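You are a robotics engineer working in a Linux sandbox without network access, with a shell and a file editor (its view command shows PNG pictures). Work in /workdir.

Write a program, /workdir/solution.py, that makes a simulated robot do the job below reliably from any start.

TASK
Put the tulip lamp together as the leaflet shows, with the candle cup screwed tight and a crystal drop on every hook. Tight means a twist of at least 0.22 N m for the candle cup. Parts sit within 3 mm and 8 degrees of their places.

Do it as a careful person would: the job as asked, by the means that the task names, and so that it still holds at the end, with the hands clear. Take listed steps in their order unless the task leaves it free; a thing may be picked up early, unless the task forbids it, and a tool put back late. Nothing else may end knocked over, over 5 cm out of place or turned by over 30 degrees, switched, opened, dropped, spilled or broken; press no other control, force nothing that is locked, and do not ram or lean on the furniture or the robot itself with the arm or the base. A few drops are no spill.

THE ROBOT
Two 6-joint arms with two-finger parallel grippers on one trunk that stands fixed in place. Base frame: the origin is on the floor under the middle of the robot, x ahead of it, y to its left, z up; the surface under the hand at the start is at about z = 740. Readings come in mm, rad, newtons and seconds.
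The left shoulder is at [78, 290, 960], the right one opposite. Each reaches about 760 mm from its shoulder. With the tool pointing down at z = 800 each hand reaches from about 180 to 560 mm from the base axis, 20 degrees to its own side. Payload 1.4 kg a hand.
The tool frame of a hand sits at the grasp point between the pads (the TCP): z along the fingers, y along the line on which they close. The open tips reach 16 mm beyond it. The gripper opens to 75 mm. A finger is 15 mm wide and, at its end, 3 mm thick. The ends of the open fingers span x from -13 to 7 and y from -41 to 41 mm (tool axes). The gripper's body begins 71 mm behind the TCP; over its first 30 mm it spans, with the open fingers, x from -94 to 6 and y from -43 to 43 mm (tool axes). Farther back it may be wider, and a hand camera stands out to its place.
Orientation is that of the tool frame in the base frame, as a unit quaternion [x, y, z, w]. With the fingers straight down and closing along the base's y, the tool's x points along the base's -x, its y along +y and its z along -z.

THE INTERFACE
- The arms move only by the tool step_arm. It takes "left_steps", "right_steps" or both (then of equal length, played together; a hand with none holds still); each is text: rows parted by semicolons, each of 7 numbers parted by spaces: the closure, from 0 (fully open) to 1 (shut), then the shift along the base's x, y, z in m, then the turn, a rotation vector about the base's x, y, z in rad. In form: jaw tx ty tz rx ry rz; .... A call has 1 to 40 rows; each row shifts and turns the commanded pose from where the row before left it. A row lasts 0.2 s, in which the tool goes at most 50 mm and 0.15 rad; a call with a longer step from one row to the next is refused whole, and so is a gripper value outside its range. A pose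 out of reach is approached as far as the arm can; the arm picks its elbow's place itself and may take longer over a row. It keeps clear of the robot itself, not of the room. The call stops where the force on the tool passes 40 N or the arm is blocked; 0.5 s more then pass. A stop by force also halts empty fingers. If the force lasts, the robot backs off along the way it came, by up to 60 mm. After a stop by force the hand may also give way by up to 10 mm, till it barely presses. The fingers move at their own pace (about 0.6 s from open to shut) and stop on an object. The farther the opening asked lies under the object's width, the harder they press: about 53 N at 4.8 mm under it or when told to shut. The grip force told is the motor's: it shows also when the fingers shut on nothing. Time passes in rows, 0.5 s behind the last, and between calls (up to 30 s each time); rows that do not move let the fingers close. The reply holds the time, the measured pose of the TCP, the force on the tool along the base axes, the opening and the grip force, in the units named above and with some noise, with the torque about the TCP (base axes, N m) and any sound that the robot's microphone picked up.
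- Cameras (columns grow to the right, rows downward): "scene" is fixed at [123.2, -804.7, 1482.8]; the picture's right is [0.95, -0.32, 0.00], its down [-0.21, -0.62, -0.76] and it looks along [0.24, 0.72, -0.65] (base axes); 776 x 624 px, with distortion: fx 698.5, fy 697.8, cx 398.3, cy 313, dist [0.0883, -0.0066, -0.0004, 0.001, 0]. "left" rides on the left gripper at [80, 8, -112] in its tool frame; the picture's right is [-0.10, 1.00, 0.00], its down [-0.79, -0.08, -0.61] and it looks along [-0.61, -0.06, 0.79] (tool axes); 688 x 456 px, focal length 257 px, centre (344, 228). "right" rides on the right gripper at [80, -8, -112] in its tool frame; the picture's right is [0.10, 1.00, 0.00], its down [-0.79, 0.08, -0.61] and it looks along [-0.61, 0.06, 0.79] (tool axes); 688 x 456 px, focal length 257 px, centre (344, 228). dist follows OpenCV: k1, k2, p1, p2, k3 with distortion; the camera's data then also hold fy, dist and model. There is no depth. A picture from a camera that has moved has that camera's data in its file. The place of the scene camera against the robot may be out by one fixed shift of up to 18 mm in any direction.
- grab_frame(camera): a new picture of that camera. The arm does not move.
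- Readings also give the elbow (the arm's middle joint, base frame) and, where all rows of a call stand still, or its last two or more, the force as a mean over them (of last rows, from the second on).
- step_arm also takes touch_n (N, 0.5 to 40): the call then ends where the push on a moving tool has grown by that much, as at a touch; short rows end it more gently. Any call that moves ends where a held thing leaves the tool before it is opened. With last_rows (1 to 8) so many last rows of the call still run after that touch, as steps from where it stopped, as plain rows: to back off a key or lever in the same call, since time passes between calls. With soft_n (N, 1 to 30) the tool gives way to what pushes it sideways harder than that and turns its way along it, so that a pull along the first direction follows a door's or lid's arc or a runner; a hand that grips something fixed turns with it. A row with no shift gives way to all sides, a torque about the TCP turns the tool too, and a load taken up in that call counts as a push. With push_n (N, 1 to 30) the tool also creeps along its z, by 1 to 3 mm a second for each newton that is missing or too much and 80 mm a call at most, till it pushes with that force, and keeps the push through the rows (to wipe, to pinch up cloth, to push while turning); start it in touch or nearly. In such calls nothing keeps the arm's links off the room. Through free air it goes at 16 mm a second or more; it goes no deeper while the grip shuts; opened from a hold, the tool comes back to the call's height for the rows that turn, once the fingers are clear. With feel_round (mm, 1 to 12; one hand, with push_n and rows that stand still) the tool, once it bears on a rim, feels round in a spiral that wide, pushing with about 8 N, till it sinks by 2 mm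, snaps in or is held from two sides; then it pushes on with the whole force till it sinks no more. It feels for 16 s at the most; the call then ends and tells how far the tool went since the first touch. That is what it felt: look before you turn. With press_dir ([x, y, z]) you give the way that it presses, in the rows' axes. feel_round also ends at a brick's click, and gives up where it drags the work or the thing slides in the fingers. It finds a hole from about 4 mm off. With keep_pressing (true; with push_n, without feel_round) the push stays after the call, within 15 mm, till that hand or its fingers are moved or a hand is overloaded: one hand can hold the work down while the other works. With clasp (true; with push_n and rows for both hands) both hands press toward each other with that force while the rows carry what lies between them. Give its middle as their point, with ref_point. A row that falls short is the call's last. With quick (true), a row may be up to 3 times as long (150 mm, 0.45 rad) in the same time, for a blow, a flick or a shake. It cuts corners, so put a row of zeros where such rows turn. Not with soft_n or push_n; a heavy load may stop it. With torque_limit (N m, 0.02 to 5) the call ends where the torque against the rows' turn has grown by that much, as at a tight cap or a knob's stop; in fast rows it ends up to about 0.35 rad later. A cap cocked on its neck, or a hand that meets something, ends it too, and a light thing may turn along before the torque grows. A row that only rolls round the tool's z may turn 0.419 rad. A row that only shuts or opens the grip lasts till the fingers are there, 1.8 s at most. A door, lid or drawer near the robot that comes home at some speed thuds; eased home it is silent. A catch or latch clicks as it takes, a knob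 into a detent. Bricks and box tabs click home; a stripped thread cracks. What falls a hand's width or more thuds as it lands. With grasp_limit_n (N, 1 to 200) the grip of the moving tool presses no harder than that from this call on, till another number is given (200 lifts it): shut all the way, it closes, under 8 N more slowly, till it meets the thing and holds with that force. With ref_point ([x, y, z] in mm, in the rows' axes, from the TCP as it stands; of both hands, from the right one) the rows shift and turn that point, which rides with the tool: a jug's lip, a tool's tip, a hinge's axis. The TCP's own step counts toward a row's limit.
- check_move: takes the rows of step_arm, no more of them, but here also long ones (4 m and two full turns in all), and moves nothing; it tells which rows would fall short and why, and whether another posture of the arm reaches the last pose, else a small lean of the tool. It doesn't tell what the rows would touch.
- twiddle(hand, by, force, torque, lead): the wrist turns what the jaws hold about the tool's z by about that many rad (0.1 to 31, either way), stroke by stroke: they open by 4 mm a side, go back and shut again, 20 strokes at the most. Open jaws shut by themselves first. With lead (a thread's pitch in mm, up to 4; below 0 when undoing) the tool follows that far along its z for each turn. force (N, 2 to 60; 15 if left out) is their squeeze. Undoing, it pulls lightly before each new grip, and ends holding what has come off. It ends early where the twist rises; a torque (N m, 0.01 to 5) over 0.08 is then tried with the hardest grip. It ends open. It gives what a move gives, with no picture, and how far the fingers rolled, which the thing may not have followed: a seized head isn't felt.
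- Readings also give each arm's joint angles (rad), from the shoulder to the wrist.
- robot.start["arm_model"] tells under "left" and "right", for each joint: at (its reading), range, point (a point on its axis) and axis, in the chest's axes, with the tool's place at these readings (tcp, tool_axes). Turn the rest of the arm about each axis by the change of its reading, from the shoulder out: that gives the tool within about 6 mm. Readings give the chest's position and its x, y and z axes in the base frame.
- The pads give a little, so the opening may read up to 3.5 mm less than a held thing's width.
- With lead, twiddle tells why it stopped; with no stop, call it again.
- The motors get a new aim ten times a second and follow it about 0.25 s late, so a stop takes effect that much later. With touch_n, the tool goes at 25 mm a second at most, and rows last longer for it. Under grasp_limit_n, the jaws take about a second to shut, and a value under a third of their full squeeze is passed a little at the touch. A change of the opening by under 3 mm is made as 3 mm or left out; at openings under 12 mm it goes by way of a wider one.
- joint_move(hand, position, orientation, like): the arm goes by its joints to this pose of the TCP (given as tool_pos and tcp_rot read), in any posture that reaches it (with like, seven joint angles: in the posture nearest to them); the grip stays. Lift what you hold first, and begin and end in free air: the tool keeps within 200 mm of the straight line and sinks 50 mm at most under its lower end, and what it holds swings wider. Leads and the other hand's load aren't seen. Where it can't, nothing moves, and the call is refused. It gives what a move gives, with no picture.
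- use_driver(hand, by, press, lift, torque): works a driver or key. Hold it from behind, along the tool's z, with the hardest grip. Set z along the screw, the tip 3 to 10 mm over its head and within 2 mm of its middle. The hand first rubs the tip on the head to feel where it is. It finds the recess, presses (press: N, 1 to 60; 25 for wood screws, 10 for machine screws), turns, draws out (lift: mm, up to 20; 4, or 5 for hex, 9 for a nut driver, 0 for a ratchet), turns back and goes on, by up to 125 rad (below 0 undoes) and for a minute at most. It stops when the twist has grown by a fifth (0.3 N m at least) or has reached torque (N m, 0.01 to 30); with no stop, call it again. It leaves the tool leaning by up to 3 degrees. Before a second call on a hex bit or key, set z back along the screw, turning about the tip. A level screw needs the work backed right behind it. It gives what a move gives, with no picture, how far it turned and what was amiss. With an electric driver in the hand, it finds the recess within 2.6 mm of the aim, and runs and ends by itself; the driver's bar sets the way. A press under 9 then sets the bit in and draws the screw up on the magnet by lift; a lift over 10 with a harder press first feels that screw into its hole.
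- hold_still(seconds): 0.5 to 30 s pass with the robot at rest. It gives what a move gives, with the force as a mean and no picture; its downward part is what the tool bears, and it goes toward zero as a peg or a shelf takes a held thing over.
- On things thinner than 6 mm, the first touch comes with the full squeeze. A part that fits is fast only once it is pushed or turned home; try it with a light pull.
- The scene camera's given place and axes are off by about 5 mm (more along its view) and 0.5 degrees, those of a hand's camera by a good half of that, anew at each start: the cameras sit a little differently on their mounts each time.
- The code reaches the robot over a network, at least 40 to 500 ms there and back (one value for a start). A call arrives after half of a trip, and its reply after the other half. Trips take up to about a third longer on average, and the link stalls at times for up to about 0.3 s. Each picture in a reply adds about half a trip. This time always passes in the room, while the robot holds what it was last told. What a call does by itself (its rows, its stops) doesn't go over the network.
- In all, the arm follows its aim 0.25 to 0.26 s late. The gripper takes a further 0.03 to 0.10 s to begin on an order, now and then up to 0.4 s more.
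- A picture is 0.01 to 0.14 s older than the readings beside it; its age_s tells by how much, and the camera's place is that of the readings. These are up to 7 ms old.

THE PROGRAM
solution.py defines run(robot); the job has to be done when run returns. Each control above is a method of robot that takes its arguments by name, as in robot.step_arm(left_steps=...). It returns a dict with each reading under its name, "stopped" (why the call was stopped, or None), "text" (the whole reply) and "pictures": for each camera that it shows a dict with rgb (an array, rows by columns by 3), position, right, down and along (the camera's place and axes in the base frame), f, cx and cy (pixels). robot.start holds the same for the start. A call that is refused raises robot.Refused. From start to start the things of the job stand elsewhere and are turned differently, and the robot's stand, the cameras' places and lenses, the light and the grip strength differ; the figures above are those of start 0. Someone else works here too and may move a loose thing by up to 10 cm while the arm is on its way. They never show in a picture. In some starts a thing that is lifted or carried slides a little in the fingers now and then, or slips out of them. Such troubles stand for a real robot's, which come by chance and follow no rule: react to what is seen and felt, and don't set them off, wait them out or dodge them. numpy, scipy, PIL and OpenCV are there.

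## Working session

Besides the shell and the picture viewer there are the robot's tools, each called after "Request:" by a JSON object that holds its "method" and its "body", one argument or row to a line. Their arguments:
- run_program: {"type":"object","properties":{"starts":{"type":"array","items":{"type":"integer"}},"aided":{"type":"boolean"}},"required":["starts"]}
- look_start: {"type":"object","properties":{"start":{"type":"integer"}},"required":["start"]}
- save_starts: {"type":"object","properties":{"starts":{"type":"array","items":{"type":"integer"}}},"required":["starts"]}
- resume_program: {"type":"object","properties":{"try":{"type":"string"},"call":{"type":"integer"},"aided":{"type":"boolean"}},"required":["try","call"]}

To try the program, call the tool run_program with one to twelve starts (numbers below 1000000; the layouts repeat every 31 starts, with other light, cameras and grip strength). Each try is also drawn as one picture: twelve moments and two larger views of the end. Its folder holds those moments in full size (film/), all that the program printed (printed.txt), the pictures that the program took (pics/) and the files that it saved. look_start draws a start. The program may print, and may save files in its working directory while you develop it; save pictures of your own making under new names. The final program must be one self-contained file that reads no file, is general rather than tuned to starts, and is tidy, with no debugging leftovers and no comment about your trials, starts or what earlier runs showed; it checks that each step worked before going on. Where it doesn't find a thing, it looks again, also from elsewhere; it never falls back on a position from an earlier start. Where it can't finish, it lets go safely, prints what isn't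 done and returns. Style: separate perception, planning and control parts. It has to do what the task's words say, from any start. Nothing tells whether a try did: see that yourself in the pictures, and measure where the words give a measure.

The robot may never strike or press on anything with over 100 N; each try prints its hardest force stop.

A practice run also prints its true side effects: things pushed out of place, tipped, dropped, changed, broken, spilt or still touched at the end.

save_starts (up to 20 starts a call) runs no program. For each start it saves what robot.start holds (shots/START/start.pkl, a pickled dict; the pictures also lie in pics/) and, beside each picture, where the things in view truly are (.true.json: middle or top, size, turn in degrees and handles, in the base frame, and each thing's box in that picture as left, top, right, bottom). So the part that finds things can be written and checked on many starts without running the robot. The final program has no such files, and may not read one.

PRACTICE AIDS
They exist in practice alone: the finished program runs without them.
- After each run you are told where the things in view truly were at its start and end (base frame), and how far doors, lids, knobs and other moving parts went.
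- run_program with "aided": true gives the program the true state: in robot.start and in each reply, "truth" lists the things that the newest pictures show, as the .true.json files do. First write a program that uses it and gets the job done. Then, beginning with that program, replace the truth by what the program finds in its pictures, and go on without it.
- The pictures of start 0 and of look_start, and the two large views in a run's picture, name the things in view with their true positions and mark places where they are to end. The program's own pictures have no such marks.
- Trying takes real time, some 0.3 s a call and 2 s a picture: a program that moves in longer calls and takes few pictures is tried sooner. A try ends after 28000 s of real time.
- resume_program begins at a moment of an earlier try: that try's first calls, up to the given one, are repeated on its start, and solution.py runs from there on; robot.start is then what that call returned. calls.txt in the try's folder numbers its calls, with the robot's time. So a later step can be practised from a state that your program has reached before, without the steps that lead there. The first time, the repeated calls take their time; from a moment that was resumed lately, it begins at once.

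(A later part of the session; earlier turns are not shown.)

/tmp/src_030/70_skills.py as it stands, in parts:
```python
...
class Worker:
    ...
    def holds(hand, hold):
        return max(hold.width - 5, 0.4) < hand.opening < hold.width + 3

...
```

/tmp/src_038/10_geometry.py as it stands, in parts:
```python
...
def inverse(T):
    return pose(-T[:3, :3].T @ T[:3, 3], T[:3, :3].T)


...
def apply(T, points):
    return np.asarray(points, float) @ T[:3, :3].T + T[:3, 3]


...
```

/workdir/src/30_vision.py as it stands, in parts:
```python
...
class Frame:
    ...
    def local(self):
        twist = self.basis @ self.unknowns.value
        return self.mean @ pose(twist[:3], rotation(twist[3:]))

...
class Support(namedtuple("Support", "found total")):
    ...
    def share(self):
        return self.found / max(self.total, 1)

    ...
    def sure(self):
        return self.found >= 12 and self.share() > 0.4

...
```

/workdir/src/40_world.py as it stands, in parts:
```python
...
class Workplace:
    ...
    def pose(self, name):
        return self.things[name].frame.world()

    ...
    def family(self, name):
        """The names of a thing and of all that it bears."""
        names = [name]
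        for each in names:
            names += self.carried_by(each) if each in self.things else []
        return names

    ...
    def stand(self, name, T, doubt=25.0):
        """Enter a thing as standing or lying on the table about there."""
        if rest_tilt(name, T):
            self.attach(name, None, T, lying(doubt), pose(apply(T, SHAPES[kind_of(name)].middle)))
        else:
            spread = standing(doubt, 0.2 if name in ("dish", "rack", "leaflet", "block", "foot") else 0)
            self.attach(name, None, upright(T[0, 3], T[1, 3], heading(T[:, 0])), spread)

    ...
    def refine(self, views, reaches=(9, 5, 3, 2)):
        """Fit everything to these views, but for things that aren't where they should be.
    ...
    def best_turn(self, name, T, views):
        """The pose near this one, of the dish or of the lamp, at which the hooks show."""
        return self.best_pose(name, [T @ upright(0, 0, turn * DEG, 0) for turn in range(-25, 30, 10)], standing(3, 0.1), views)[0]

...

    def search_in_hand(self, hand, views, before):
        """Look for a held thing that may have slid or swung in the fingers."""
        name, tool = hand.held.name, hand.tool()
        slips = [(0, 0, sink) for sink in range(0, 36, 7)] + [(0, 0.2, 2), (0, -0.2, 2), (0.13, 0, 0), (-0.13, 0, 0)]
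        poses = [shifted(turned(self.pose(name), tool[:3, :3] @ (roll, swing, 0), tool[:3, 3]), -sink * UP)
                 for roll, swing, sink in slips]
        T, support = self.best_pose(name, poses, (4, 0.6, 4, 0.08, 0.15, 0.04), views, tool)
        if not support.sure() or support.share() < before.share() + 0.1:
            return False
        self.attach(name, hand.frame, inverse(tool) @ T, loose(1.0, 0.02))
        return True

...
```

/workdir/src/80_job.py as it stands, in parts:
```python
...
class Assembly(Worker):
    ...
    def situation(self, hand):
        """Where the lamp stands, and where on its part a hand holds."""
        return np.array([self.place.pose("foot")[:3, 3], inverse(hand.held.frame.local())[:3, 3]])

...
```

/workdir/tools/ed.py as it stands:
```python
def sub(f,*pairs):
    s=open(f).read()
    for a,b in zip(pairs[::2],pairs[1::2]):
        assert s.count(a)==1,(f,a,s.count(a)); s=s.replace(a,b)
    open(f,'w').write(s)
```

```bash
cd /workdir && cat src/70_skills.py
```

```text
# ======================================================================
# Skills: moving, looking, taking and leaving
# ======================================================================

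# Where the left hand looks over the table from, and where it rests: x, y, z, then heading and tilt in degrees.
SURVEY = [(300, 170, 1010, -30, 8), (440, 330, 1000, -20, 20), (330, 330, 1040, 12, 14), (250, 400, 1000, -10, 5)]
SECOND_SURVEY = [(470, 150, 1050, -25, 30), (520, 300, 1060, 10, 35), (400, 460, 1020, 5, 20), (290, 260, 980, -45, 0)]
RESTS = [SURVEY[-1], (215, 460, 1040, 35, 10), (420, 440, 1100, 15, 40), (130, 490, 1060, 70, 10), (480, 300, 1130, 0, 55)]
GRIP_FORCES = {"candle": 20, "drop": 25}                         # N; the other parts get the full squeeze


def posture_at(hand, stop):
    x, y, z, azimuth, tilt = stop
    return hand.kinematics.joints(pose((x, y * hand.side, z), tool_axes(azimuth * DEG * hand.side, tilt * DEG)))


def posture(hand, tool):
    q = hand.posture_for(tool)
    if hand.kinematics.slack(q) < -0.02:
        raise Trouble(f"the {hand.name} arm can't reach there")
    return q


class Worker:
    """What the robot can do with any of the things."""

    def __init__(self, robot):
        self.place = Workplace(robot)
        self.planner = Planner(self.place)
        self.motion = Motion(robot, self.place.hands)
        self.handled = []                                       # what has been taken hold of in the present step

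    # ---- moving

    def travel(self, hand, *tools):
        """Go to the first of these poses through free air. The other arm makes way for all of them."""
        other, postures = self.place.other(hand), [posture(hand, tool) for tool in tools]
        needed = [solid for q in postures for solid in arm_solids(hand, q, hand.opening, load_of(hand))]
        if min(gap(a, b, ARM_GUARD) for a in needed for b in present_solids(other)) < 12 or not self.go(hand, postures[0]):
            self.park(other, needed)
            if not self.go(hand, postures[0]):
                raise Trouble(f"the {hand.name} arm has no free way")

    def go(self, hand, q, room=0.0, keep_off=()):
        """Go round everything as it stands to a posture, if that has this much room. Returns whether it did."""
        beside = present_solids(self.place.other(hand))
        if Clearance(self.place, hand, hand.opening, load_of(hand), other_arm=beside + list(keep_off))(q, room) < room:
            return False
        if joint_distance(hand.q, q) < 0.02:
            return True
        path = route(Clearance(self.place, hand, hand.opening, load_of(hand), other_arm=beside), q)
        if path is not None and self.motion.follow(hand, path, 150.0 if hand.held else 220.0):
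            raise Trouble(f"the {hand.name} arm was stopped on its way")
        return path is not None

    def park(self, hand, keep_off=()):
        """Put a hand out of the way. Returns whether it did."""
        return any(self.go(hand, posture_at(hand, stop), 12, keep_off) for stop in RESTS)

    def reach(self, hand, *tools, speed=80.0, free=True):
        """Take the tool along straight lines. Unless it moves `free`, it goes on pressing at the end."""
        path = []
        for start, end in zip((hand.tool(),) + tools, tools):
            path += [posture(hand, tool) for tool in straight(start, end)]
        if self.motion.follow(hand, path, speed, free):
            raise Trouble(f"the {hand.name} hand met something")

    def withdraw(self, hand, distance=STANDOFF):
        self.reach(hand, drawn_back(hand, hand.tool(), distance))

    def trim(self, hand, point, target, way, tolerance, nudges=5):
        """Nudge the wrist till a point of the tool frame lies on the line through `target` along `way`."""
        across, drive = np.eye(3) - np.outer(way, way), self.motion.drives[hand]
        bias = drive.bias
        for count in range(nudges + 1):
            here = apply(hand.tool(), point)
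            error = across @ (target - here)
            if np.linalg.norm(error) < tolerance:
                return
            if np.linalg.norm(error) < 8 and count < nudges:
                change = np.linalg.lstsq(across @ hand.point_jacobian(here)[:, 3:5], error, rcond=None)[0]
                self.motion.nudge(hand, np.r_[0, 0, 0, np.clip(change, -0.012, 0.012), 0])
        drive.bias = bias                                       # the hand is probably in touch with something

    # ---- looking

    def views_from(self, stops):
        """What each hand's camera sees from those of the stops that it can get to, and the scene."""
        views = []
        for hand in self.place.hands:
            self.park(self.place.other(hand))
            views += [self.place.view(hand) for stop in stops if self.go(hand, posture_at(hand, stop), 20)]
        return views + [self.place.view()]

    def survey(self):
        """Look over the whole table."""
        place, pictures = self.place, self.motion.robot.start["pictures"]
        views = []
        if place.table is None:
            views = [place.view(hand, pictures[hand.name]) for hand in place.hands] + [place.view(None, pictures["scene"])]
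            for hand, view in zip(place.hands, views):
                place.gauge_camera(hand, view)
        for hand in place.hands:
            self.motion.jaws(hand, 0)
        for hand in place.hands:
            self.park(hand)
            place.gauge_camera(hand, place.view(hand))
        for stops in (SURVEY, SECOND_SURVEY):
            views += self.views_from(stops)
            place.survey(views)
            if set(LOOKS) <= set(place.things):
                return
        missing = [kind for kind in LOOKS if kind not in place.things and kind not in ("leaflet", "block")]
        if missing:
            raise Trouble("not in sight: " + ", ".join(missing))

    def look(self, hands, wanted):
        """Bring the estimate up to date from these hands' cameras, above all of one thing. Returns each thing's support."""
        place = self.place
        place.unsettle()
        views = [place.view(hand) for hand in hands]
        support = place.refine(views)
        found = [name for name in place.strays(support, wanted)
                 if place.search(name, views, place.pose(name)[:3, 3], [rest_tilt(name, place.pose(name))], support[name])]
        found += [hand for hand in hands if hand.held and support[hand.held.name].share() < 0.58
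                  and place.search_in_hand(hand, views, support[hand.held.name])]
        if wanted == "hooks" and support["hooks"].share() < 0.5:
            found.append(place.stand("foot", place.best_turn("foot", place.pose("foot"), views), 2.0))
        return place.refine(views) if found else support

    def sees(self, name, *hands):
        """Whether a look with these hands' cameras, else with both, shows a thing where it is taken to be."""
        return self.look(hands or self.place.hands, name)[name].sure()

    def watch(self, hand, points, way):
        """Put the other hand where its camera sees these points from the side, while this one goes its way."""
        other, tool = self.place.other(hand), self.tool_with(hand, way.goal)
        later = (arm_solids(hand, posture(hand, tool), hand.opening, load_of(hand))
                 + arm_solids(hand, posture(hand, drawn_back(hand, tool, 35)), hand.hold.opening))
        sight = np.mean(points, axis=0) - apply(hand.tool(), CAMERA_PLACE)
        q = self.planner.viewpoint(other, np.array(points), present_solids(hand), later, sight)
        if q is not None:
            self.go(other, q)

    def views_of(self, point):
        """What the cameras see, at one time, of the table round a point."""
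        place = self.place
        points = np.r_[point[:2], TABLE_Z + 30] + 100 * np.array([level(k * np.pi / 2) for k in range(4)] + [0 * UP])
        unknown = [(Shape(box((-150, -150, 0), (150, 150, 50)), spacing=40.0), upright(*point[:2]))]
        for hand in place.hands:
            q = self.planner.viewpoint(hand, points, present_solids(place.other(hand)), unknown, slope=25 * DEG)
            if q is None or not self.go(hand, q):
                self.park(hand)
        return [place.view(hand) for hand in place.hands] + [place.view()]

    def seek(self, name):
        """Find a thing again, near where it was last or else anywhere, and whatever it has knocked over."""
        place, last = self.place, self.place.pose(name)[:3, 3]
        for stops in (None, SURVEY, SECOND_SURVEY):
            views = self.views_from(stops) if stops else self.views_of(last)
            for other in place.strays(place.refine(views), name):
                if other != name:
                    place.relocate(other, views, place.pose(other)[:3, 3])
            if place.relocate(name, views, None if stops else last):
                place.refine(views)
                return
        raise Trouble(f"the {name} is nowhere to be seen")

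    # ---- taking

    def pick_up(self, errand, holds=None):
        """Take a part and lift it clear, unless it is held already. Returns the hand."""
        place, name = self.place, errand.name
        if place.holder(name):
            return place.holder(name)
        self.handled.append(name)
        for _ in range(4):
            pick = self.planner.pick(errand, holds)[1]
            if pick is None:
                raise Trouble(f"the {name} is out of reach")
            if self.approach(name, pick, [shifted(place.pose(name) @ pick.tool, 30 * UP)]):
                self.close_on(name, pick)
                self.lift(pick.hand)
                return pick.hand
        raise Trouble(f"the {name} keeps being moved")

    def approach(self, name, pick, onward=()):
        """Bring the open fingers round a thing. Returns False if it has been moved."""
        place, (hand, hold, on_part) = self.place, pick
        planned = place.pose(name)
        tool, hand.hold = planned @ on_part, hold
        self.motion.jaws(hand, hold.opening)
        self.travel(hand, drawn_back(hand, tool), tool, *onward)
        for distance in (14, 0):
            if not self.sees(name, hand):
                raise Trouble(f"the {name} isn't where it was")
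            if np.linalg.norm((place.pose(name) @ on_part - planned @ on_part)[:3, 3]) > 12:
                self.reach(hand, drawn_back(hand, tool))
                return False
            tool = place.pose(name) @ on_part
            self.reach(hand, drawn_back(hand, tool, distance))
        self.trim(hand, np.zeros(3), tool[:3, 3], tool[:3, 2], 1.8, nudges=3)
        return True

    def close_on(self, name, pick):
        place, (hand, hold, on_part) = self.place, pick
        self.motion.jaws(hand, 0, GRIP_FORCES.get(kind_of(name), 200))
        if not hand.grips():
            raise Trouble(f"the fingers missed the {name}")
        grip = inverse(hand.tool()) @ place.pose(name)
        grip[1, 3] -= (grip @ on_part)[1, 3]
        hand.held = place.things[name]
        place.attach(name, hand.frame, hold.scoop @ grip, loose(1.0, 0.02))

    def lift(self, hand):
        """Raise what a hand holds till it is free, and see that it has come along."""
        name = hand.held.name
        for _ in range(2):
            self.reach(hand, drawn_in(hand, shifted(hand.tool(), self.planner.rise_to_clear(name) * UP)))
            if not self.sees(name, hand):
                raise Trouble(f"the {name} doesn't sit in the hand as it should")
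            if self.planner.rise_to_clear(name) < 18:
                return

    # ---- leaving

    @staticmethod
    def tool_with(hand, T):
        """The tool's pose at which what it holds has this one."""
        return T @ inverse(hand.held.frame.local())

    def carry(self, errand, hand):
        """Bring what a hand holds to the start of the best way to its place. Returns that way."""
        way = self.planner.put(errand, hand, hand.held.frame.local(), hand.hold.opening)[1]
        if way is None:
            self.put_aside(hand)
            raise Trouble(f"the {errand.name} has to be taken anew")
        self.travel(hand, self.tool_with(hand, way.start), self.tool_with(hand, way.goal))
        return way

    def let_go(self, hand, parent, spread):
        """Open the fingers, take the thing as resting on `parent`, and draw back."""
        place, name = self.place, hand.held.name
        T = place.pose(name)
        if parent is None:
            place.stand(name, T, 3.0)
        else:
            place.attach(name, place.things[parent].frame, inverse(place.pose(parent)) @ T, spread)
        hand.held = None
        self.motion.jaws(hand, hand.hold.opening)
        self.motion.relax(hand)
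        self.withdraw(hand, 35)

    def set_down(self, errand, hand):
        """Leave what a hand holds on the table or in the rack."""
        way = self.carry(errand, hand)
        self.look([hand], errand.name)
        self.reach(hand, self.tool_with(hand, way.start), speed=40.0)
        self.reach(hand, self.tool_with(hand, shifted(way.goal, -1.5 * UP)), speed=40.0, free=False)
        self.let_go(hand, "rack" if "rack" in errand.met else None, loose(1.5, 0.05))
        if not self.sees(errand.name, hand):
            raise Trouble(f"the {errand.name} isn't where it was put")

    def make_handy(self, name):
        """If a part can't be taken for the lamp as it is, make room round it, or put it down nearer, upright or turned."""
        planner = self.planner
        for _ in range(5):
            if self.place.holder(name) or planner.pick_to_fit(name)[1]:
                return
            errand = planner.fetching(name) if planner.can_lift(name) else planner.clearing(name)
            if errand is None:
                break
            self.set_down(errand, self.pick_up(errand, planner.holds_for(errand.name, far=True)))
        raise Trouble(f"the {name} is out of reach")

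    def put_aside(self, hand):
        errand = self.planner.aside(hand)
        if errand is None:
            raise Trouble(f"there is nowhere to put the {hand.held.name}")
        self.set_down(errand, hand)

    def back_out(self):
        """Free the hands from whatever they were at."""
        for hand in self.place.hands:
            self.motion.bear_down(hand, 0)
            if hand.held:
                way = self.planner.way_out(hand.held.name)
                self.reach(hand, *(drawn_in(hand, self.tool_with(hand, T)) for T in way), speed=40.0)
            elif hand.hold:
                self.motion.jaws(hand, max(hand.hold.opening, hand.opening))
                if Clearance(self.place, hand, hand.opening)(hand.q) < 12:
                    self.withdraw(hand)
```

```bash
cd /workdir && cat src/80_job.py; cat dev/p_job.py dev/trace.py
```

```text
# ======================================================================
# The job
# ======================================================================

class Assembly(Worker):
    """The steps of the leaflet."""

    HOVER = 7.0
    TIGHT, AMPLY_TIGHT = 0.33, 0.45     # N m over the wrist's own friction; 0.22 is asked for

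    def on_axis(self, height, turn=0.0):
        return self.place.pose("foot") @ upright(0, 0, turn, height)

    def set_foot(self):
        if self.place.holder("foot"):
            self.put_aside(self.place.holder("foot"))
        spot = self.planner.lamp_spot()
        if spot is None:
            raise Trouble("there is no place to build the lamp")
        if np.linalg.norm(spot - self.place.pose("foot")[:3, 3]) > 20:
            errand = self.planner.onto_table("foot", spot)
            self.set_down(errand, self.pick_up(errand))

    def situation(self, hand):
        """Where the lamp stands, and where on its part a hand holds."""
        return np.array([self.place.pose("foot")[:3, 3], inverse(hand.held.frame.local())[:3, 3]])

    def look_at_lamp(self, hand, planned):
        """Look with both cameras; the situation must still be about the one planned for."""
        support = self.look(self.place.hands, "foot")
        moved, slid = np.linalg.norm(self.situation(hand) - planned, axis=1)
        if not support["foot"].sure() or moved > 15:
            raise Trouble("the lamp has been moved")
        if support[hand.held.name].doubtful() or slid > 10:
            raise Trouble(f"the {hand.held.name} doesn't sit in the hand as it should")

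    # ---- parts that go on the lamp's axis

    def fit(self, name):
        """Put a part on the lamp and see that it sits there."""
        place, seat = self.place, THREAD_START if name == "cup" else SEATS[name]
        if not self.sits(name, seat):
            hand, turn = self.bring(name)
            self.enter(name, hand, turn)
            self.reach(hand, self.tool_with(hand, self.on_axis(seat - 2, turn)), speed=50.0, free=False)
            self.let_go(hand, "foot", (1, 1, 3, 0.02, 0.02, 0.05))
            if not (self.sees(name) and self.sits(name, seat)):
                raise Trouble(f"the {name} doesn't sit in its place")

    def sits(self, name, seat):
        T = inverse(self.on_axis(seat)) @ self.place.pose(name)
        return (name in self.place.carried_by("foot") and np.hypot(*T[:2, 3]) < 3 and -5 < T[2, 3] < 2.5
                and lean(T) < 6 * DEG)

    def bring(self, name):
        """Take a part and hold it over the lamp, watched by the other hand. Returns the hand and the part's turn."""
        self.make_handy(name)
        hand = self.pick_up(self.planner.onto_lamp(name))
        way = self.carry(self.planner.onto_lamp(name), hand)
        self.watch(hand, [self.on_axis(ENTRIES[name] + z)[:3, 3] for z in (-25, -5, 10, 30)], way)
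        return hand, heading((inverse(self.place.pose("foot")) @ way.goal)[:, 0])

    def enter(self, name, hand, turn):
        """Line a held part up with the lamp's axis and lower it a little past the entry."""
        place, planned, entry = self.place, self.situation(hand), ENTRIES[name]
        self.look_at_lamp(hand, planned)
        for _ in range(4):
            heights = [z + self.HOVER for z in (TOPS[name], entry) if TABLE_Z + z < place.pose(name)[2, 3]]
            self.reach(hand, *(self.tool_with(hand, self.on_axis(z, turn)) for z in heights + [entry + self.HOVER]), speed=50.0)
            for _ in range(3):
                self.look_at_lamp(hand, planned)
                before, sinking = hand.q, hand.point_jacobian(place.pose(name)[:3, 3])[:, 1]
                self.trim(hand, hand.held.frame.local()[:3, 3], self.on_axis(entry)[:3, 3], unit(sinking), 0.5)
                if np.abs(hand.q - before).max() < 0.004:
                    break
            sink = (entry - 8 + TABLE_Z - place.pose(name)[2, 3]) / sinking[2]
            self.motion.follow(hand, [hand.q + [0, sink, 0, 0, 0, 0]], 20.0, free=False)
            if self.has_entered(name, hand, planned):
                return
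            self.reach(hand, self.tool_with(hand, self.on_axis(entry - 14, turn)), speed=20.0, free=False)
            if self.has_entered(name, hand, planned):
                return
        raise Trouble(f"the {name} doesn't go on")

    def has_entered(self, name, hand, planned):
        self.look_at_lamp(hand, planned)
        offset = (inverse(self.on_axis(ENTRIES[name])) @ self.place.pose(name))[:3, 3]
        return offset[2] < -3.5 and np.hypot(*offset[:2]) < 5

    # ---- turning the cup

    def get_round_cup(self, angle):
        """Bring a hand to the cup to turn it. Returns the hand, the turn it is at and the stroke it can make."""
        place = self.place
        for _ in range(3):
            plan = self.planner.turning(angle)
            if plan is None:
                raise Trouble("no hand can turn the cup")
            hand, hold, start, stroke = plan
            tools = [on_cup(place.pose("cup"), hold, turn) for turn in np.linspace(start, start - stroke, 5)]
            if self.approach("foot", Pick(hand, hold, inverse(place.pose("foot")) @ tools[0]), tools[1:]):
                return hand, start, stroke
        raise Trouble("the lamp keeps being moved")

    def swing(self, hand, start, end, speed=300.0, free=False):
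        """Take the hand round the cup from one turn to another."""
        T = self.place.pose("cup")
        turns = np.linspace(start, end, int(abs(end - start) / 0.1) + 2)[1:]
        self.reach(hand, *(on_cup(T, hand.hold, turn) for turn in turns), speed=speed, free=free)

    def grip_cup(self, hand):
        self.motion.jaws(hand, 0)
        if not hand.grips():
            raise Trouble("the fingers missed the cup")

    def release_cup(self, hand, turned_by):
        """Open the fingers and see how the lamp stands. Returns how far it has turned more than expected."""
        place, expected = self.place, self.place.pose("foot") @ upright(0, 0, turned_by, 0)
        dragged = upright(*apply(hand.tool() @ inverse(hand.hold.tool), CUP_GRIP * UP)[:2], heading(expected[:, 0]))
        self.motion.jaws(hand, hand.hold.opening)
        views = [place.view(hand)]
        T = place.best_pose("foot", [expected, dragged], standing(5, 0.1), views)[0]
        place.stand("foot", place.best_turn("foot", T, views), 2.0)
        place.loosen("cup", (0, 0, 1, 0, 0, 0))
        if not place.refine(views, (5, 3, 2))["foot"].sure():
            raise Trouble("the lamp isn't where the fingers left it")
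        return wrap(heading(place.pose("foot")[:, 0]) - heading(expected[:, 0]))

    def screw_cup(self):
        """Run the cup down till the lamp turns along; then bear down on it and tighten it."""
        hand, start, stroke = self.get_round_cup(210 * DEG)
        end, twists = start - stroke, []
        for count in range(int(12 * np.pi / stroke)):
            if count:
                self.swing(hand, end, start, free=True)
            self.grip_cup(hand)
            self.swing(hand, start, end)
            twists.append(self.motion.twist(hand))
            dragged = abs(self.release_cup(hand, 0.0)) > 10 * DEG
            if (dragged or twists[-1] > np.median(twists) + 0.09) and count * stroke > 3 * np.pi:
                self.swing(hand, end, start - stroke / 4, free=True)
                if self.tighten(hand, start - stroke / 4, end, min(np.median(twists), 0.15)):
                    self.withdraw(hand, 40)
                    return
        raise Trouble("the cup doesn't get tight")

    def tighten(self, hand, start, end, friction):
        self.grip_cup(hand)
        turns, twist = np.arange(start, end, -8 * DEG), 0.0
        for k, (before, after) in enumerate(zip(turns, turns[1:])):
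            if k in (0, 5):
                self.motion.bear_down(hand, 18 if k == 0 else 26)
            self.swing(hand, before, after, speed=100.0)
            twist = max(twist, self.motion.twist(hand) - friction)
            if twist > self.AMPLY_TIGHT:
                break
        self.motion.bear_down(hand, 0)
        self.release_cup(hand, 0.0)
        return twist > self.TIGHT

    def turn_lamp(self, angle):
        """Turn the whole lamp clockwise, the way that tightens the cup."""
        while angle > 12 * DEG:
            hand, start, stroke = self.get_round_cup(angle)
            self.grip_cup(hand)
            self.swing(hand, start, start - stroke, speed=100.0)
            self.release_cup(hand, -stroke)
            self.withdraw(hand, 40)
            angle -= stroke

    # ---- drops

    def hang(self, name):
        """Hang a drop on a free hook and see that it hangs there."""
        place, planner = self.place, self.planner
        if name in place.carried_by("dish"):
            return
        if not place.holder(name):
            self.make_handy(name)
            self.turn_lamp(planner.turn_for(name))
        hand = self.pick_up(planner.onto_hook(name, map(place.hook, place.free_hooks())))
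        way = self.carry(planner.onto_hook(name, map(place.hook, place.free_hooks())), hand)
        number, planned, (valley, tip) = place.hook_near(way.goal), self.situation(hand), HOOK[1:]
        attitude = (inverse(place.hook(number)) @ way.goal)[:3, :3]

        def eye_at(point):
            return self.tool_with(hand, at_hook(place.hook(number), attitude, point))
        self.watch(hand, apply(place.hook(number), [(r, 0, z) for r, z in (valley, tip, tip + (8, 0), valley - (0, 25))]), way)
        self.look_at_lamp(hand, planned)
        self.reach(hand, eye_at(tip + (7, 1)), speed=40.0)
        self.look_at_lamp(hand, planned)
        eye, hook = apply(hand.held.frame.local(), EYE_HEIGHT * UP), place.hook(number)
        self.trim(hand, eye, apply(hook, (tip[0], 0, tip[1])), hook[:3, 0], 1.2)
        self.reach(hand, eye_at(tip + (-1, -0.5)), eye_at(valley + (0.5, 0.5)), speed=25.0)
        self.look_at_lamp(hand, planned)
        self.reach(hand, eye_at(valley - (0, EYE_PLAY)), speed=25.0)
        self.let_go(hand, "dish", loose(2, 0.05))
        place.hang(name, number, heading(attitude[:, 0]))
        support = self.look(place.hands, name)
        if not convincing(name, place.pose(name), support[name]):
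            raise Trouble(f"the {name} doesn't hang on its hook")
        for other in place.carried_by("dish"):
            if support[other].total > 80 and support[other].share() < 0.33:
                self.seek(other)

    # ---- the whole

    def steps(self):
        """Each step's words, what does it, and the thing that it is about."""
        yield "look over the table", self.survey, None
        yield "stand the foot", self.set_foot, "foot"
        for name in ("stem", "dish", "cup"):
            yield f"put the {name} on", partial(self.fit, name), name
        yield "screw the cup tight", self.screw_cup, "cup"
        while self.place.unhung():
            name = self.planner.next_drop()[0]
            yield "hang the drops", partial(self.hang, name), name
        for name in ("candle", "shade"):
            yield f"put the {name} in", partial(self.fit, name), name

    def recover(self, name):
        """After a step went wrong, get the hands free and find the lamp and the step's things again."""
        place = self.place
        self.back_out()
        for each in dict.fromkeys(self.handled + [name, "foot"]) if name else ():
            hand = place.holder(each)
            if hand is None:
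                self.seek(each)
            elif not (self.sees(each) and each == name):
                self.put_aside(hand)

    def persist(self, step, name, attempts=6):
        """Do a step, starting it anew if it goes wrong. Returns whether it got done."""
        self.handled = []
        for attempt in range(attempts):
            try:
                if attempt:
                    self.recover(name)
                step()
                return True
            except (Trouble, self.motion.robot.Refused) as trouble:
                print(f"Trouble: {trouble}")
        return False

    def leave(self):
        """End with empty hands, clear of everything."""
        self.back_out()
        for hand in self.place.hands:
            if hand.held:
                self.put_aside(hand)
        for hand in self.place.hands:
            self.park(hand)


def run(robot):
    assembly = Assembly(robot)
    for words, step, name in assembly.steps():
        if not assembly.persist(step, name):
            print(f"Not done: {words}, and all that comes after it in the leaflet.")
            break
    else:
        print("The lamp is together.")
    assembly.persist(assembly.leave, None, 2)
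_print=print
def print(*a,**k):
    if 'file' not in k: note('PRINT',*a)
    _print(*a,**k)
def run(robot):
    global REC
    first=0
    if RESUME: A=restore(robot,RESUME); first=int(RESUME.split('snap_s')[1].split('_')[0])
    else: REC=robot=Recorder(robot); A=Assembly(robot)
    try:
        for words,step,name in A.steps():
            k=5 if 'screw' in words else 6+len(A.place.carried_by('dish')) if 'drop' in words else [None,'foot','stem','dish','cup',*'1234567','candle','shade'].index(name)
            if k<first: continue
            if k>0: snapshot(A,'s%d'%k)
            if k==STOP: return
            if not A.persist(step,name): print('Not done:',words); break
        else: print('The lamp is together.')
        A.persist(A.leave,None,2)
    except Exception: note(traceback.format_exc()); _print('CRASH')
# ---- tracing (dev only) ----
import traceback
_depth=[0]
def _fmt(x):
    if isinstance(x,Hand): return x.name[0].upper()
    if isinstance(x,np.ndarray) and x.shape==(4,4): return 'T%s'%x[:3,3].round(1)
    if isinstance(x,np.ndarray): return str((x*1000).round(0) if x.shape==(6,) and np.abs(x).max()<0.05 else x.round(2)) if x.size<8 else 'arr'
    if isinstance(x,Pick): return 'Pick(%s,tilt%.0f,az%.0f)'%(x.hand.name,180-lean(x.tool)/DEG,heading(x.hold.tool[:,2])/DEG)
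    if isinstance(x,Hold): return 'Hold'
    if isinstance(x,Errand): return x.name
    if isinstance(x,Way): return 'Way%.1f'%x.cost
    if isinstance(x,float): return '%.2f'%x
    if isinstance(x,(list,tuple)): return '[..%d]'%len(x)
    return '' if callable(x) else str(x)[:60]
def _trace(cls,name,after=None):
    f=getattr(cls,name)
    def g(self,*a,**k):
        if after is None: note(' '*_depth[0]+name,*[_fmt(x) for x in a])
        _depth[0]+=1
        try: r=f(self,*a,**k)
        except Trouble as e: note(' '*_depth[0]+'!!',name,e); raise
        finally: _depth[0]-=1
        if after: note(' '*_depth[0]+name,after(self,r,*a,**k))
        return r
    setattr(cls,name,g)
def _rel(W,name):
    T=inverse(W.pose('foot'))@W.pose(name); d=W.pose(name)[:3,3]-W.pose('foot')[:3,3]
    if 'drop' in name:
        e=apply(inverse(W.pose('dish'))@W.pose(name),EYE_HEIGHT*UP); r=np.hypot(*e[:2]); c=apply(W.pose(name),37*UP)-W.pose('foot')[:3,3]
        return '%s eye r%.1f side%.1f z%.1f lean%.1f c%s z%.1f'%(name,r,r*wrap(heading(e),np.pi/3),e[2],lean(T)/DEG,c[:2],d[2])
    return '%s%s lean%.1f'%(name,d.round(1),lean(T)/DEG)
_TN={'lamp foot':'foot','lamp stem':'stem','drip dish':'dish','crystal drop':'drop','stub candle':'candle','tulip shade':'shade','candle cup':'cup'}
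def _truth(W,name):
    t=REC.truth or []; t=t.get('things',t) if isinstance(t,dict) else t
    F=[x for x in t if x['name']=='lamp foot']; P=[x for x in t if _TN.get(x['name'])==kind_of(name)]
    if not F or not P: return ''
    p=min(P,key=lambda x:np.linalg.norm(np.array(x['centre'])-apply(W.pose(name),W.things[name].shape.middle)))
    return ' TRUE c%s z%s t%s ft%s'%(np.array(p['centre'][:2])-F[0]['centre'][:2],p['foot_top_z'][0]-740,p['tilt'],F[0]['tilt'])
def _look(self,r,hands,wanted):
    W=self.place; held=[h.held.name for h in W.hands if h.held]
    s=''.join(_fmt(h) for h in hands)+' '+' '.join('%s%s:%d/%d'%(k[:2],k[5:] if 'drop' in k else '',100*v.share(),v.total) for k,v in r.items() if v.total>9 and (k in held or v.share()<0.33 or v.total>150 or k=='hooks'))
    if 'foot' not in W.things or 'dish' not in W.things: return s
    for n in held or (W.carried_by('foot')[-1:] if not W.carried_by('dish') or 'candle' in W.carried_by('foot') else [])+W.carried_by('dish')[-1:]: s+=' | '+_rel(W,n)+_truth(W,n)
    return s
def _follow(self,r,hand,path,*a,**k):
    d=difference(hand.kinematics.forward(hand.q),hand.kinematics.forward(path[-1])); D=self.drives[hand]
    return '%s miss%s q%s bias%s load%s F%s %s'%(_fmt(hand),d[:3].round(1),((path[-1]-hand.q)*1000).round().astype(int),(D.bias*1000).round().astype(int),(D.load_torques(hand.q)*100).round().astype(int)[1:5],np.round(self.reply[hand.name+'_wrist_force']).astype(int),r or '')
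for _n in ('survey','pick_up','approach','let_go','make_handy','set_down','watch','park','seek','put_aside','back_out','views_from'): _trace(Worker,_n)
for _n in list(vars(Assembly)):
    if callable(getattr(Assembly,_n)) and _n not in('on_axis','situation','has_entered','swing','grip_cup','look_at_lamp','sits','steps','persist') and not _n.startswith('_') and not isinstance(vars(Assembly)[_n],staticmethod): _trace(Assembly,_n)
_trace(Worker,'look',_look); _trace(Motion,'follow',_follow)
_trace(Motion,'jaws',lambda s,r,h,*a,**k:'%s %s -> %.1f'%(_fmt(h),a,h.opening))
_trace(Worker,'trim',lambda s,r,h,p,t,w,tol,**k:'%s %.2f'%(_fmt(h),np.linalg.norm(np.cross(t-apply(h.tool(),p),w))))
_trace(Motion,'twist',lambda s,r,h:r); _trace(Planner,'turning',lambda s,r,w:r and (r[0].name,'tilt %.0f start %.0f stroke %.0f'%(180-lean(r[1].tool)/DEG,r[2]/DEG,r[3]/DEG)))
def _nudge(self,hand,change,f=Motion.nudge):
    q=hand.q; f(self,hand,change); note(' '*_depth[0]+'nudge',(change*1000).round(1)[3:5],((hand.q-q)*1000).round(1))
Motion.nudge=_nudge
_trace(Workplace,'search',lambda s,r,k,*a,**kw:'%s %s %s'%(k,r,s.pose(k)[:2,3].round() if r else ''))
_trace(Workplace,'relocate',lambda s,r,k,*a,**kw:'%s %s %s'%(k,r,s.pose(k)[:3,3].round()))
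_trace(Workplace,'search_in_hand',lambda s,r,h,v,b:'INHAND %s %s %.2f'%(h.held.name,r,b.share()))
import types
def _mod():
    m=types.ModuleType(__name__); m.__dict__.update(globals()); sys.modules[__name__]=m
def restore(robot,path):
    global REC
    _mod(); A=pickle.load(open('/workdir/runs/'+path,'rb')); REC=Recorder(robot,int(path.split('_')[-1][:-4]))
    A.place.robot=A.motion.robot=REC; A.motion.reply=robot.start; return A
def snapshot(A,tag):
    _mod()
    A.place.robot=A.motion.robot=None; r=A.motion.reply; A.motion.reply=None
    pickle.dump(A,open('snap_%s_%d.pkl'%(tag,REC.n),'wb')); A.place.robot=A.motion.robot=REC; A.motion.reply=r
Drive.push=0.0
def _refine(self,views,*a,f=Workplace.refine,**k):
    r=f(self,views,*a,**k); B=list(self.things.values()); fit=Fit(views,B); fit.match(2); out=[]
    for v in views:
        pts=[(m.body.name,fit.residuals(m)[2].astype(np.float32),(m.strength>0.3)&(np.abs(fit.residuals(m)[0])<1.2)) for m in fit.matches if m.view is v]
        out.append((getattr(v,'call',0),pts,{n:v.project(apply(b.frame.world(),b.shape.middle))[0] for n,b in self.things.items()}))
    pickle.dump(out,_OV); _OV.flush(); return r
_OV=open('overlays.pkl','wb')
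Workplace.refine=_refine
def _view(self,*a,f=Workplace.view,**k):
    v=f(self,*a,**k); v.call=REC.n; return v
Workplace.view=_view
def _restore(robot,path,f=restore):
    A=f(robot,path)
    for n,b in A.place.things.items(): b.shape=SHAPES[kind_of(n)]
    return A
restore=_restore
def _restore2(robot,path,f=restore):
    A=f(robot,path)
    A.handled=[]
    for h in A.place.hands:
        k=h.kinematics
        if not hasattr(k,'spans'): k.spans=np.diff([*k.points[:4], k.wrist], axis=0) @ (1, 0, 1j)
    return A
restore=_restore2
```

```bash
cd /workdir && sed -n 95,285p src/30_vision.py; cat dev/replay.py
```

```text
        maps[WAX] = ramp(2 * u - v, 0.25, 0.13) * ramp(v, 0.45, 0.3) * ramp(light / table_light, 0.45, 0.9)
        maps[GLASS] = ramp(u + v, 0.55, 0.15)
        maps[BEECH] = ramp(light / table_light, 0.7, 1.7) * ramp(u + v, 0.4, 0.55) * ramp(np.abs(v - 1.3 * u), 0.3, 0.15)
        maps[BLACK] = ramp(u + v, 0.5, 0.25) * ramp(light / table_light, 1.6, 1.1)
        return maps

    def project(self, points):
        local = apply(inverse(self.frame.world()), points)
        depth = np.maximum(local[..., 2], 1e-3)
        return self.centre + self.f * local[..., :2] / depth[..., None] - 0.5, local[..., 2]

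    def ray(self, pixel):
        T = self.frame.world()
        return T[:3, 3], T[:3, :3] @ np.r_[(pixel + 0.5 - self.centre) / self.f, 1]

    def on_level(self, pixel, z):
        eye, ray = self.ray(pixel)
        return eye + ray * (z - eye[2]) / min(ray[2], -1e-3)

    def visible_outline(self, body, others, spacing=3.0):
        """The part of a body's outline that shows, in its own frame, with pixels and normals."""
        T, eye = body.frame.world(), self.frame.world()[:3, 3]
        local_eye = apply(inverse(T), eye)
        scale = max(np.linalg.norm(local_eye - body.shape.middle), 80) / self.f
        lines = body.shape.outline(local_eye, spacing * scale)
        pixel, depth = self.project(apply(T, lines.point))
        lines = chosen(lines, (depth > 20) & (pixel > 3).all(1) & (pixel < self.corner - 3).all(1))
        world = apply(T, lines.point)
        pixel, depth = self.project(world)
        tangent = unit(self.project(apply(T, lines.point + 0.01 * unit(lines.along)))[0] - pixel)
        normal = np.c_[tangent[:, 1], -tangent[:, 0]]
        outward = self.project(apply(T, lines.point + 0.01 * unit(lines.out)))[0] - pixel
        normal *= np.where((normal * outward).sum(1) < 0, -1, 1)[:, None]
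        shows = ~body.shape.hides(local_eye, lines.point)
        for other in others + self.screens:
            if other is not body and shows.any():
                back = inverse(other.frame.world())
                shows[shows] = ~other.shape.hides(apply(back, eye), apply(back, world[shows]))
        return chosen(lines, shows), pixel[shows], normal[shows], (lines.radius * self.f / depth)[shows]

    def find_edges(self, lines, pixel, normal, half_width, reach):
        """Along each normal, the offset of the edge that best suits the materials, and its strength."""
        pad = 2 * int(np.ceil(half_width.max())) + 6
        steps = np.arange(-2 * reach - pad, 2 * reach + pad + 1) / 2
        track = pixel[:, None] + steps[:, None] * normal[:, None]
        sideways = np.c_[-normal[:, 1], normal[:, 0]][:, None]
        colour = np.mean([sample(self.rgb, track + k * sideways) for k in (-1, 0, 1)], axis=0)
        maps = np.array([sample(m, track) for m in self.maps[:WALNUT]])
        rows = np.arange(len(pixel))
        inner, outer = maps[lines.inner, rows], maps[lines.outer, rows]
        slope = np.zeros_like(colour)
        slope[:, 1:-1] = colour[:, 2:] - colour[:, :-2]
        light = cv2.blur(colour.mean(2), (13, 1)) + 20

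        def at(values, offset):
            index = np.arange(pad, len(steps) - pad) + np.reshape(offset, (-1, 1))
            return values[rows[:, None], index]
        wire = (half_width > 0)[:, None]
        w = np.maximum(np.round(2 * half_width), 2).astype(int)
        step = np.linalg.norm(at(slope, 0), axis=2)
        ridge = np.sqrt(np.maximum(-(at(slope, -w) * at(slope, w)).sum(2), 0))
        response = np.where(wire, ridge, step)
        change = np.maximum(at(inner, -4) - at(inner, 4), at(outer, 4) - at(outer, -4))
        blind = ((lines.inner == lines.outer) | (lines.inner == PLAIN))[:, None]
        suits = np.where(wire, at(inner, 0) - (at(inner, -w - 4) + at(inner, w + 4)) / 3, np.where(blind, 0.4, change))
        unsure = np.where(wire | (lines.inner == GLASS)[:, None], 1, np.minimum(at(inner, -4), at(inner, 4)))
        score = np.sqrt(np.minimum(response / at(light, 0), 0.5)) * (0.12 + 0.2 * unsure + np.maximum(suits, 0))
        offsets = steps[pad:-pad]
        peaks = np.zeros(response.shape, bool)
        peaks[:, 1:-1] = (response[:, 1:-1] >= response[:, :-2]) & (response[:, 1:-1] > response[:, 2:])
        best = np.clip(np.argmax(peaks * score * np.exp(-0.7 * (offsets / reach) ** 2), 1), 1, len(offsets) - 2)
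        a, b, c = (response[rows, best + k] for k in (-1, 0, 1))
        fine = np.clip(0.25 * (a - c) / np.minimum(a - 2 * b + c, -1e-6), -0.25, 0.25)
        return offsets[best] + fine, peaks[rows, best] * ramp(score[rows, best], 0.07, 0.25)


def sample(image, pixels):
    return cv2.remap(image, pixels.astype(np.float32), None, cv2.INTER_LINEAR, borderMode=cv2.BORDER_REPLICATE)


Match = namedtuple("Match", "view body point normal target strength")


class Support(namedtuple("Support", "found total")):
    """How many points of an outline lie on an edge, of how many in sight."""

    def share(self):
        return self.found / max(self.total, 1)

    def weight(self):
        return self.found * self.share()

    def sure(self):
        return self.found >= 12 and self.share() > 0.4

    def doubtful(self):
        return self.total >= 10 and self.share() < 0.25


class Fit:
    """Moves cameras and bodies, within their priors, till the outlines lie on the pictures' edges."""

    PIXEL_NOISE = 1.0

    def __init__(self, views, bodies, belief=None, earlier=None):
        """With an earlier fit that wasn't committed, this one goes on from the same prior."""
        self.views, self.bodies = views, bodies
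        self.belief = belief or Belief()
        frames = [item.frame for view in views for item in [view] + view.screens] + [body.frame for body in bodies]
        self.columns, self.count = {}, 0
        for unknowns in self.belief.unknowns + [u for frame in frames for u in frame.all_unknowns()]:
            if unknowns not in self.columns:
                self.columns[unknowns] = slice(self.count, self.count + len(unknowns.value))
                self.count += len(unknowns.value)
        known = len(self.belief.covariance)
        self.initial = self.values()
        self.prior_mean = np.r_[(earlier or self).initial[:known], np.zeros(self.count - known)]
        self.prior = np.eye(self.count)
        self.prior[:known, :known] = np.linalg.inv(self.belief.covariance)
        self.matches, self.information = [], self.prior

    def values(self):
        return np.concatenate([unknowns.value for unknowns in self.columns])

    def assign(self, values):
        for unknowns, columns in self.columns.items():
            unknowns.value = values[columns].copy()

    def undo(self):
        self.assign(self.initial)

    def commit(self, lasting):
        """Leave what was learnt about these unknowns in the belief."""
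        kept = [unknowns for unknowns in self.columns if unknowns in lasting]
        index = np.concatenate([np.arange(self.count)[self.columns[unknowns]] for unknowns in kept])
        self.belief.unknowns, self.belief.covariance = kept, np.linalg.inv(self.information)[np.ix_(index, index)]

    def run(self, reaches=(8, 5, 3, 2)):
        for reach in reaches:
            self.match(reach)
            for scale in (0.5, 0.3, 0.2):
                self.step(max(scale * reach, 0.5))
        return self

    def match(self, reach):
        self.matches = []
        for view in self.views:
            for body in self.bodies:
                if body.fitted:
                    lines, pixel, normal, half_width = view.visible_outline(body, self.bodies)
                    if len(pixel) >= 4:
                        offset, strength = view.find_edges(lines, pixel, normal, half_width, reach)
                        self.matches.append(Match(view, body, lines.point, normal,
                                                  pixel + offset[:, None] * normal, strength))

    @staticmethod
    def residuals(match):
        world = apply(match.body.frame.world(), match.point)
        pixel, depth = match.view.project(world)
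        return ((pixel - match.target) * match.normal).sum(1), world, pixel, depth

    def step(self, scale):
        H, g = self.prior.copy(), self.prior @ (self.values() - self.prior_mean)
        frames = {item.frame for match in self.matches for item in (match.view, match.body)}
        jacobians = {frame: frame.jacobian(self.columns, self.count) for frame in frames}
        for match in self.matches:
            view = match.view
            error, world, pixel, depth = self.residuals(match)
            weight = match.strength / (1 + (error / scale / 2) ** 2) ** 2 / self.PIXEL_NOISE ** 2
            inward = -((pixel + 0.5 - view.centre) * match.normal).sum(1)
            pull = (np.c_[view.f * match.normal, inward] / depth[:, None]) @ view.frame.world()[:3, :3].T
            rows = np.c_[pull, np.cross(world, pull)]
            J = jacobians[match.body.frame] - jacobians[view.frame]
            used = np.flatnonzero(np.abs(J).any(0))
            J = J[:, used]
            H[np.ix_(used, used)] += J.T @ (rows.T * weight @ rows) @ J
            g[used] += J.T @ (rows.T @ (weight * error))
        self.assign(self.values() - np.linalg.solve(H, g))
        self.information = H

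    def support(self, *bodies, beyond=0.0):
        """The support of the bodies' outlines, as far as they lie beyond a radius."""
        found = total = 0
        for match in self.matches:
            if match.body in bodies:
                counted = np.hypot(*match.point[:, :2].T) >= beyond
                found += (counted * match.strength * (np.abs(self.residuals(match)[0]) < 1.2)).sum()
                total += counted.sum()
        return Support(found, total)


"replay.py RUN call...: replays a run with its own code; saves (Assembly, last views) after these calls to /tmp/st_RUN_call.pkl"
import sys,os,glob,pickle,types,cv2,tempfile
run=glob.glob('/workdir/runs/'+sys.argv[1]+'*')[0]; stops=sorted(map(int,sys.argv[2:]))
o={}; exec(open('/workdir/dev/off.py').read(),o); C={n:(name,r) for n,name,_,r in o['load_calls'](run)}
os.chdir(tempfile.mkdtemp()); G={'__name__':'<run_path>'}; exec(compile(open('/workdir/solution.py' if os.environ.get('NEW') else run+'/solution.py').read(),'solution.py','exec'),G)
snaps=sorted((int(f.split('_')[-1][:-4]),f) for f in glob.glob(run+'/snap_*.pkl')); snaps=[x for x in snaps if x[0]<stops[0]]
n0=snaps[-1][0] if snaps else min(C)
if snaps: G['RESUME']=snaps[-1][1].split('/runs/')[1]
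STATE={}; VIEWS=[]
class Done(BaseException): pass
class R:
    class Refused(Exception): pass
    n=n0; start=o['with_rgb'](run,0,C[n0][1])
    def __getattr__(s,name):
        def call(**k):
            R.n+=1; assert C[R.n][0]==name,(R.n,name,C[R.n][0]); return o['with_rgb'](run,0,C[R.n][1])
        return call
def dump():
    A=STATE['A']; G['_mod'](); r=A.place.robot; A.place.robot=A.motion.robot=None
    pickle.dump((A,VIEWS[-12:]),open('/tmp/st_%s_%d.pkl'%(sys.argv[1],R.n),'wb')); A.place.robot=A.motion.robot=r
    stops.pop(0)
    if not stops: raise Done
def view(self,*a,f=G['Workplace'].view,**k):
    v=f(self,*a,**k); VIEWS.append(v); del VIEWS[:-12]
    if R.n>=stops[0]: dump()
    return v
G['Workplace'].view=view
def steps(self,f=G['Assembly'].steps): STATE['A']=self; return f(self)
G['Assembly'].steps=steps; G['snapshot']=lambda *a:None; G['_print']=lambda *a,**k:None
if 'DROP_P' in G:
    import ast,re
    log=open(run+'/log.txt').read(); plan=ast.literal_eval(re.search(r'FALL PLAN (.*)',log).group(1))
    for m in re.finditer(r'^ *(\d+).*LETTING FALL (\w+)',log,re.M):
        if int(m.group(1))<n0: plan[m.group(2)].pop(0)
    G['_FALLS'].update(plan)
try: G['run'](R()); print('ended at',R.n,open('log.txt').read()[-600:])
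except Done: print(open('log.txt').read() if os.environ.get('NEW') else 'saved')
```

```bash
cd /workdir && python3 - <<'P'
import sys; sys.path.insert(0,'tools')
from ed import sub
sub('src/70_skills.py','''        if wanted == "hooks" and support["hooks"].share() < 0.5:
            found.append(place.stand("foot", place.best_turn("foot", place.pose("foot"), views), 2.0))
        return place.refine(views) if found else support
''','''        support = place.refine(views) if found else support
        if place.misses_hooks(support):
            place.stand("foot", place.best_turn("foot", place.pose("foot"), views), 2.0)
            support = place.refine(views)
        return support
''')
sub('src/40_world.py','''    def search_in_hand(self, hand''','''    def misses_hooks(self, support):
        """Whether the lamp's hooks should be in sight, and aren't."""
        return "dish" in self.family("foot") and support["hooks"].total > 30 and support["hooks"].share() < 0.42

    def search_in_hand(self, hand''')
sub('src/80_job.py','''        """Where the lamp stands, and where on its part a hand holds."""
        return np.array([self.place.pose("foot")[:3, 3], inverse(hand.held.frame.local())[:3, 3]])
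''','''        """Where two opposite points of the lamp are, and where on its part a hand holds."""
        return np.vstack([apply(self.place.pose("foot"), [(50, 0, 0), (-50, 0, 0)]), inverse(hand.held.frame.local())[:3, 3]])
''','''        moved, slid = np.linalg.norm(self.situation(hand) - planned, axis=1)
        if not support["foot"].sure() or moved > 15:
''','''        *moved, slid = np.linalg.norm(self.situation(hand) - planned, axis=1)
        if not support["foot"].sure() or self.place.misses_hooks(support) or max(moved) > 15:
''')
P
./mk.sh; (time NEW=1 python3 dev/replay.py 039_start3 293) 2>&1 | grep -v follow | tail -60 | cut -c1-220
```

```text
2898 solution.py
ended at 284 

real	0m35.791s
user	0m35.484s
sys	0m0.086s
```

```bash
cd /workdir && cat dev/harness.py; d=$(ls -td /tmp/tmp*/ | head -1); ls -la $d; cat $d/log.txt | tail -50 | cut -c1-220
```

```text
# ---- development harness (never part of the final program) ----
import pickle, time, os, sys
np.set_printoptions(precision=1, suppress=True, linewidth=200)
_LOG = open('log.txt', 'w', buffering=1)
class Recorder:
    """Logs every call so that a run can be replayed offline."""
    def __init__(s, robot, n=0):
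        s.robot, s.start, s.Refused, s.n = robot, robot.start, robot.Refused, n
        s.out = open('calls.pkl', 'wb'); s.keep('start', {}, robot.start); s.truth = {}; s.clock = 0
    def keep(s, name, args, reply):
        r = dict(reply); r['pictures'] = {c: {k: v for k, v in p.items() if k != 'rgb'} for c, p in reply.get('pictures', {}).items()}
        pickle.dump((s.n, name, args, r), s.out); s.out.flush()
    def __getattr__(s, name):
        def call(**args):
            reply = getattr(s.robot, name)(**args); s.n += 1; s.keep(name, args, reply)
            s.clock = reply.get('clock', s.clock)
            if name == 'grab_frame' and 'truth' in reply: s.truth = reply['truth']
            if reply.get('stopped') or 'out of reach' in reply.get('text','') or name == 'twiddle' or 'feel_round' in args or 'sound' in reply.get('text', '') or 'heard' in reply.get('text', '') or 'microph' in reply.get('text', ''):
                note('REPLY', name, reply.get('stopped'), '|', ' '.join(l for l in reply.get('text', '').split('\n') if not l.startswith(('left_', 'right_', 'chest', 'clock')))[:400])
            return reply
        return call
REC = None
def note(*a):
    print('%4d %5.0fs %4.0fc' % (REC.n if REC else 0, REC.clock if REC else 0, time.process_time()), *a, file=_LOG)
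total 88
drwx------  2 agent agent  4096 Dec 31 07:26 .
drwxrwxrwt 15 root  root   4096 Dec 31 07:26 ..
-rw-r--r--  1 agent agent 35362 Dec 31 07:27 calls.pkl
-rw-r--r--  1 agent agent     0 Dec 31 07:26 log.txt
-rw-r--r--  1 agent agent 44583 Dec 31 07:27 overlays.pkl
```

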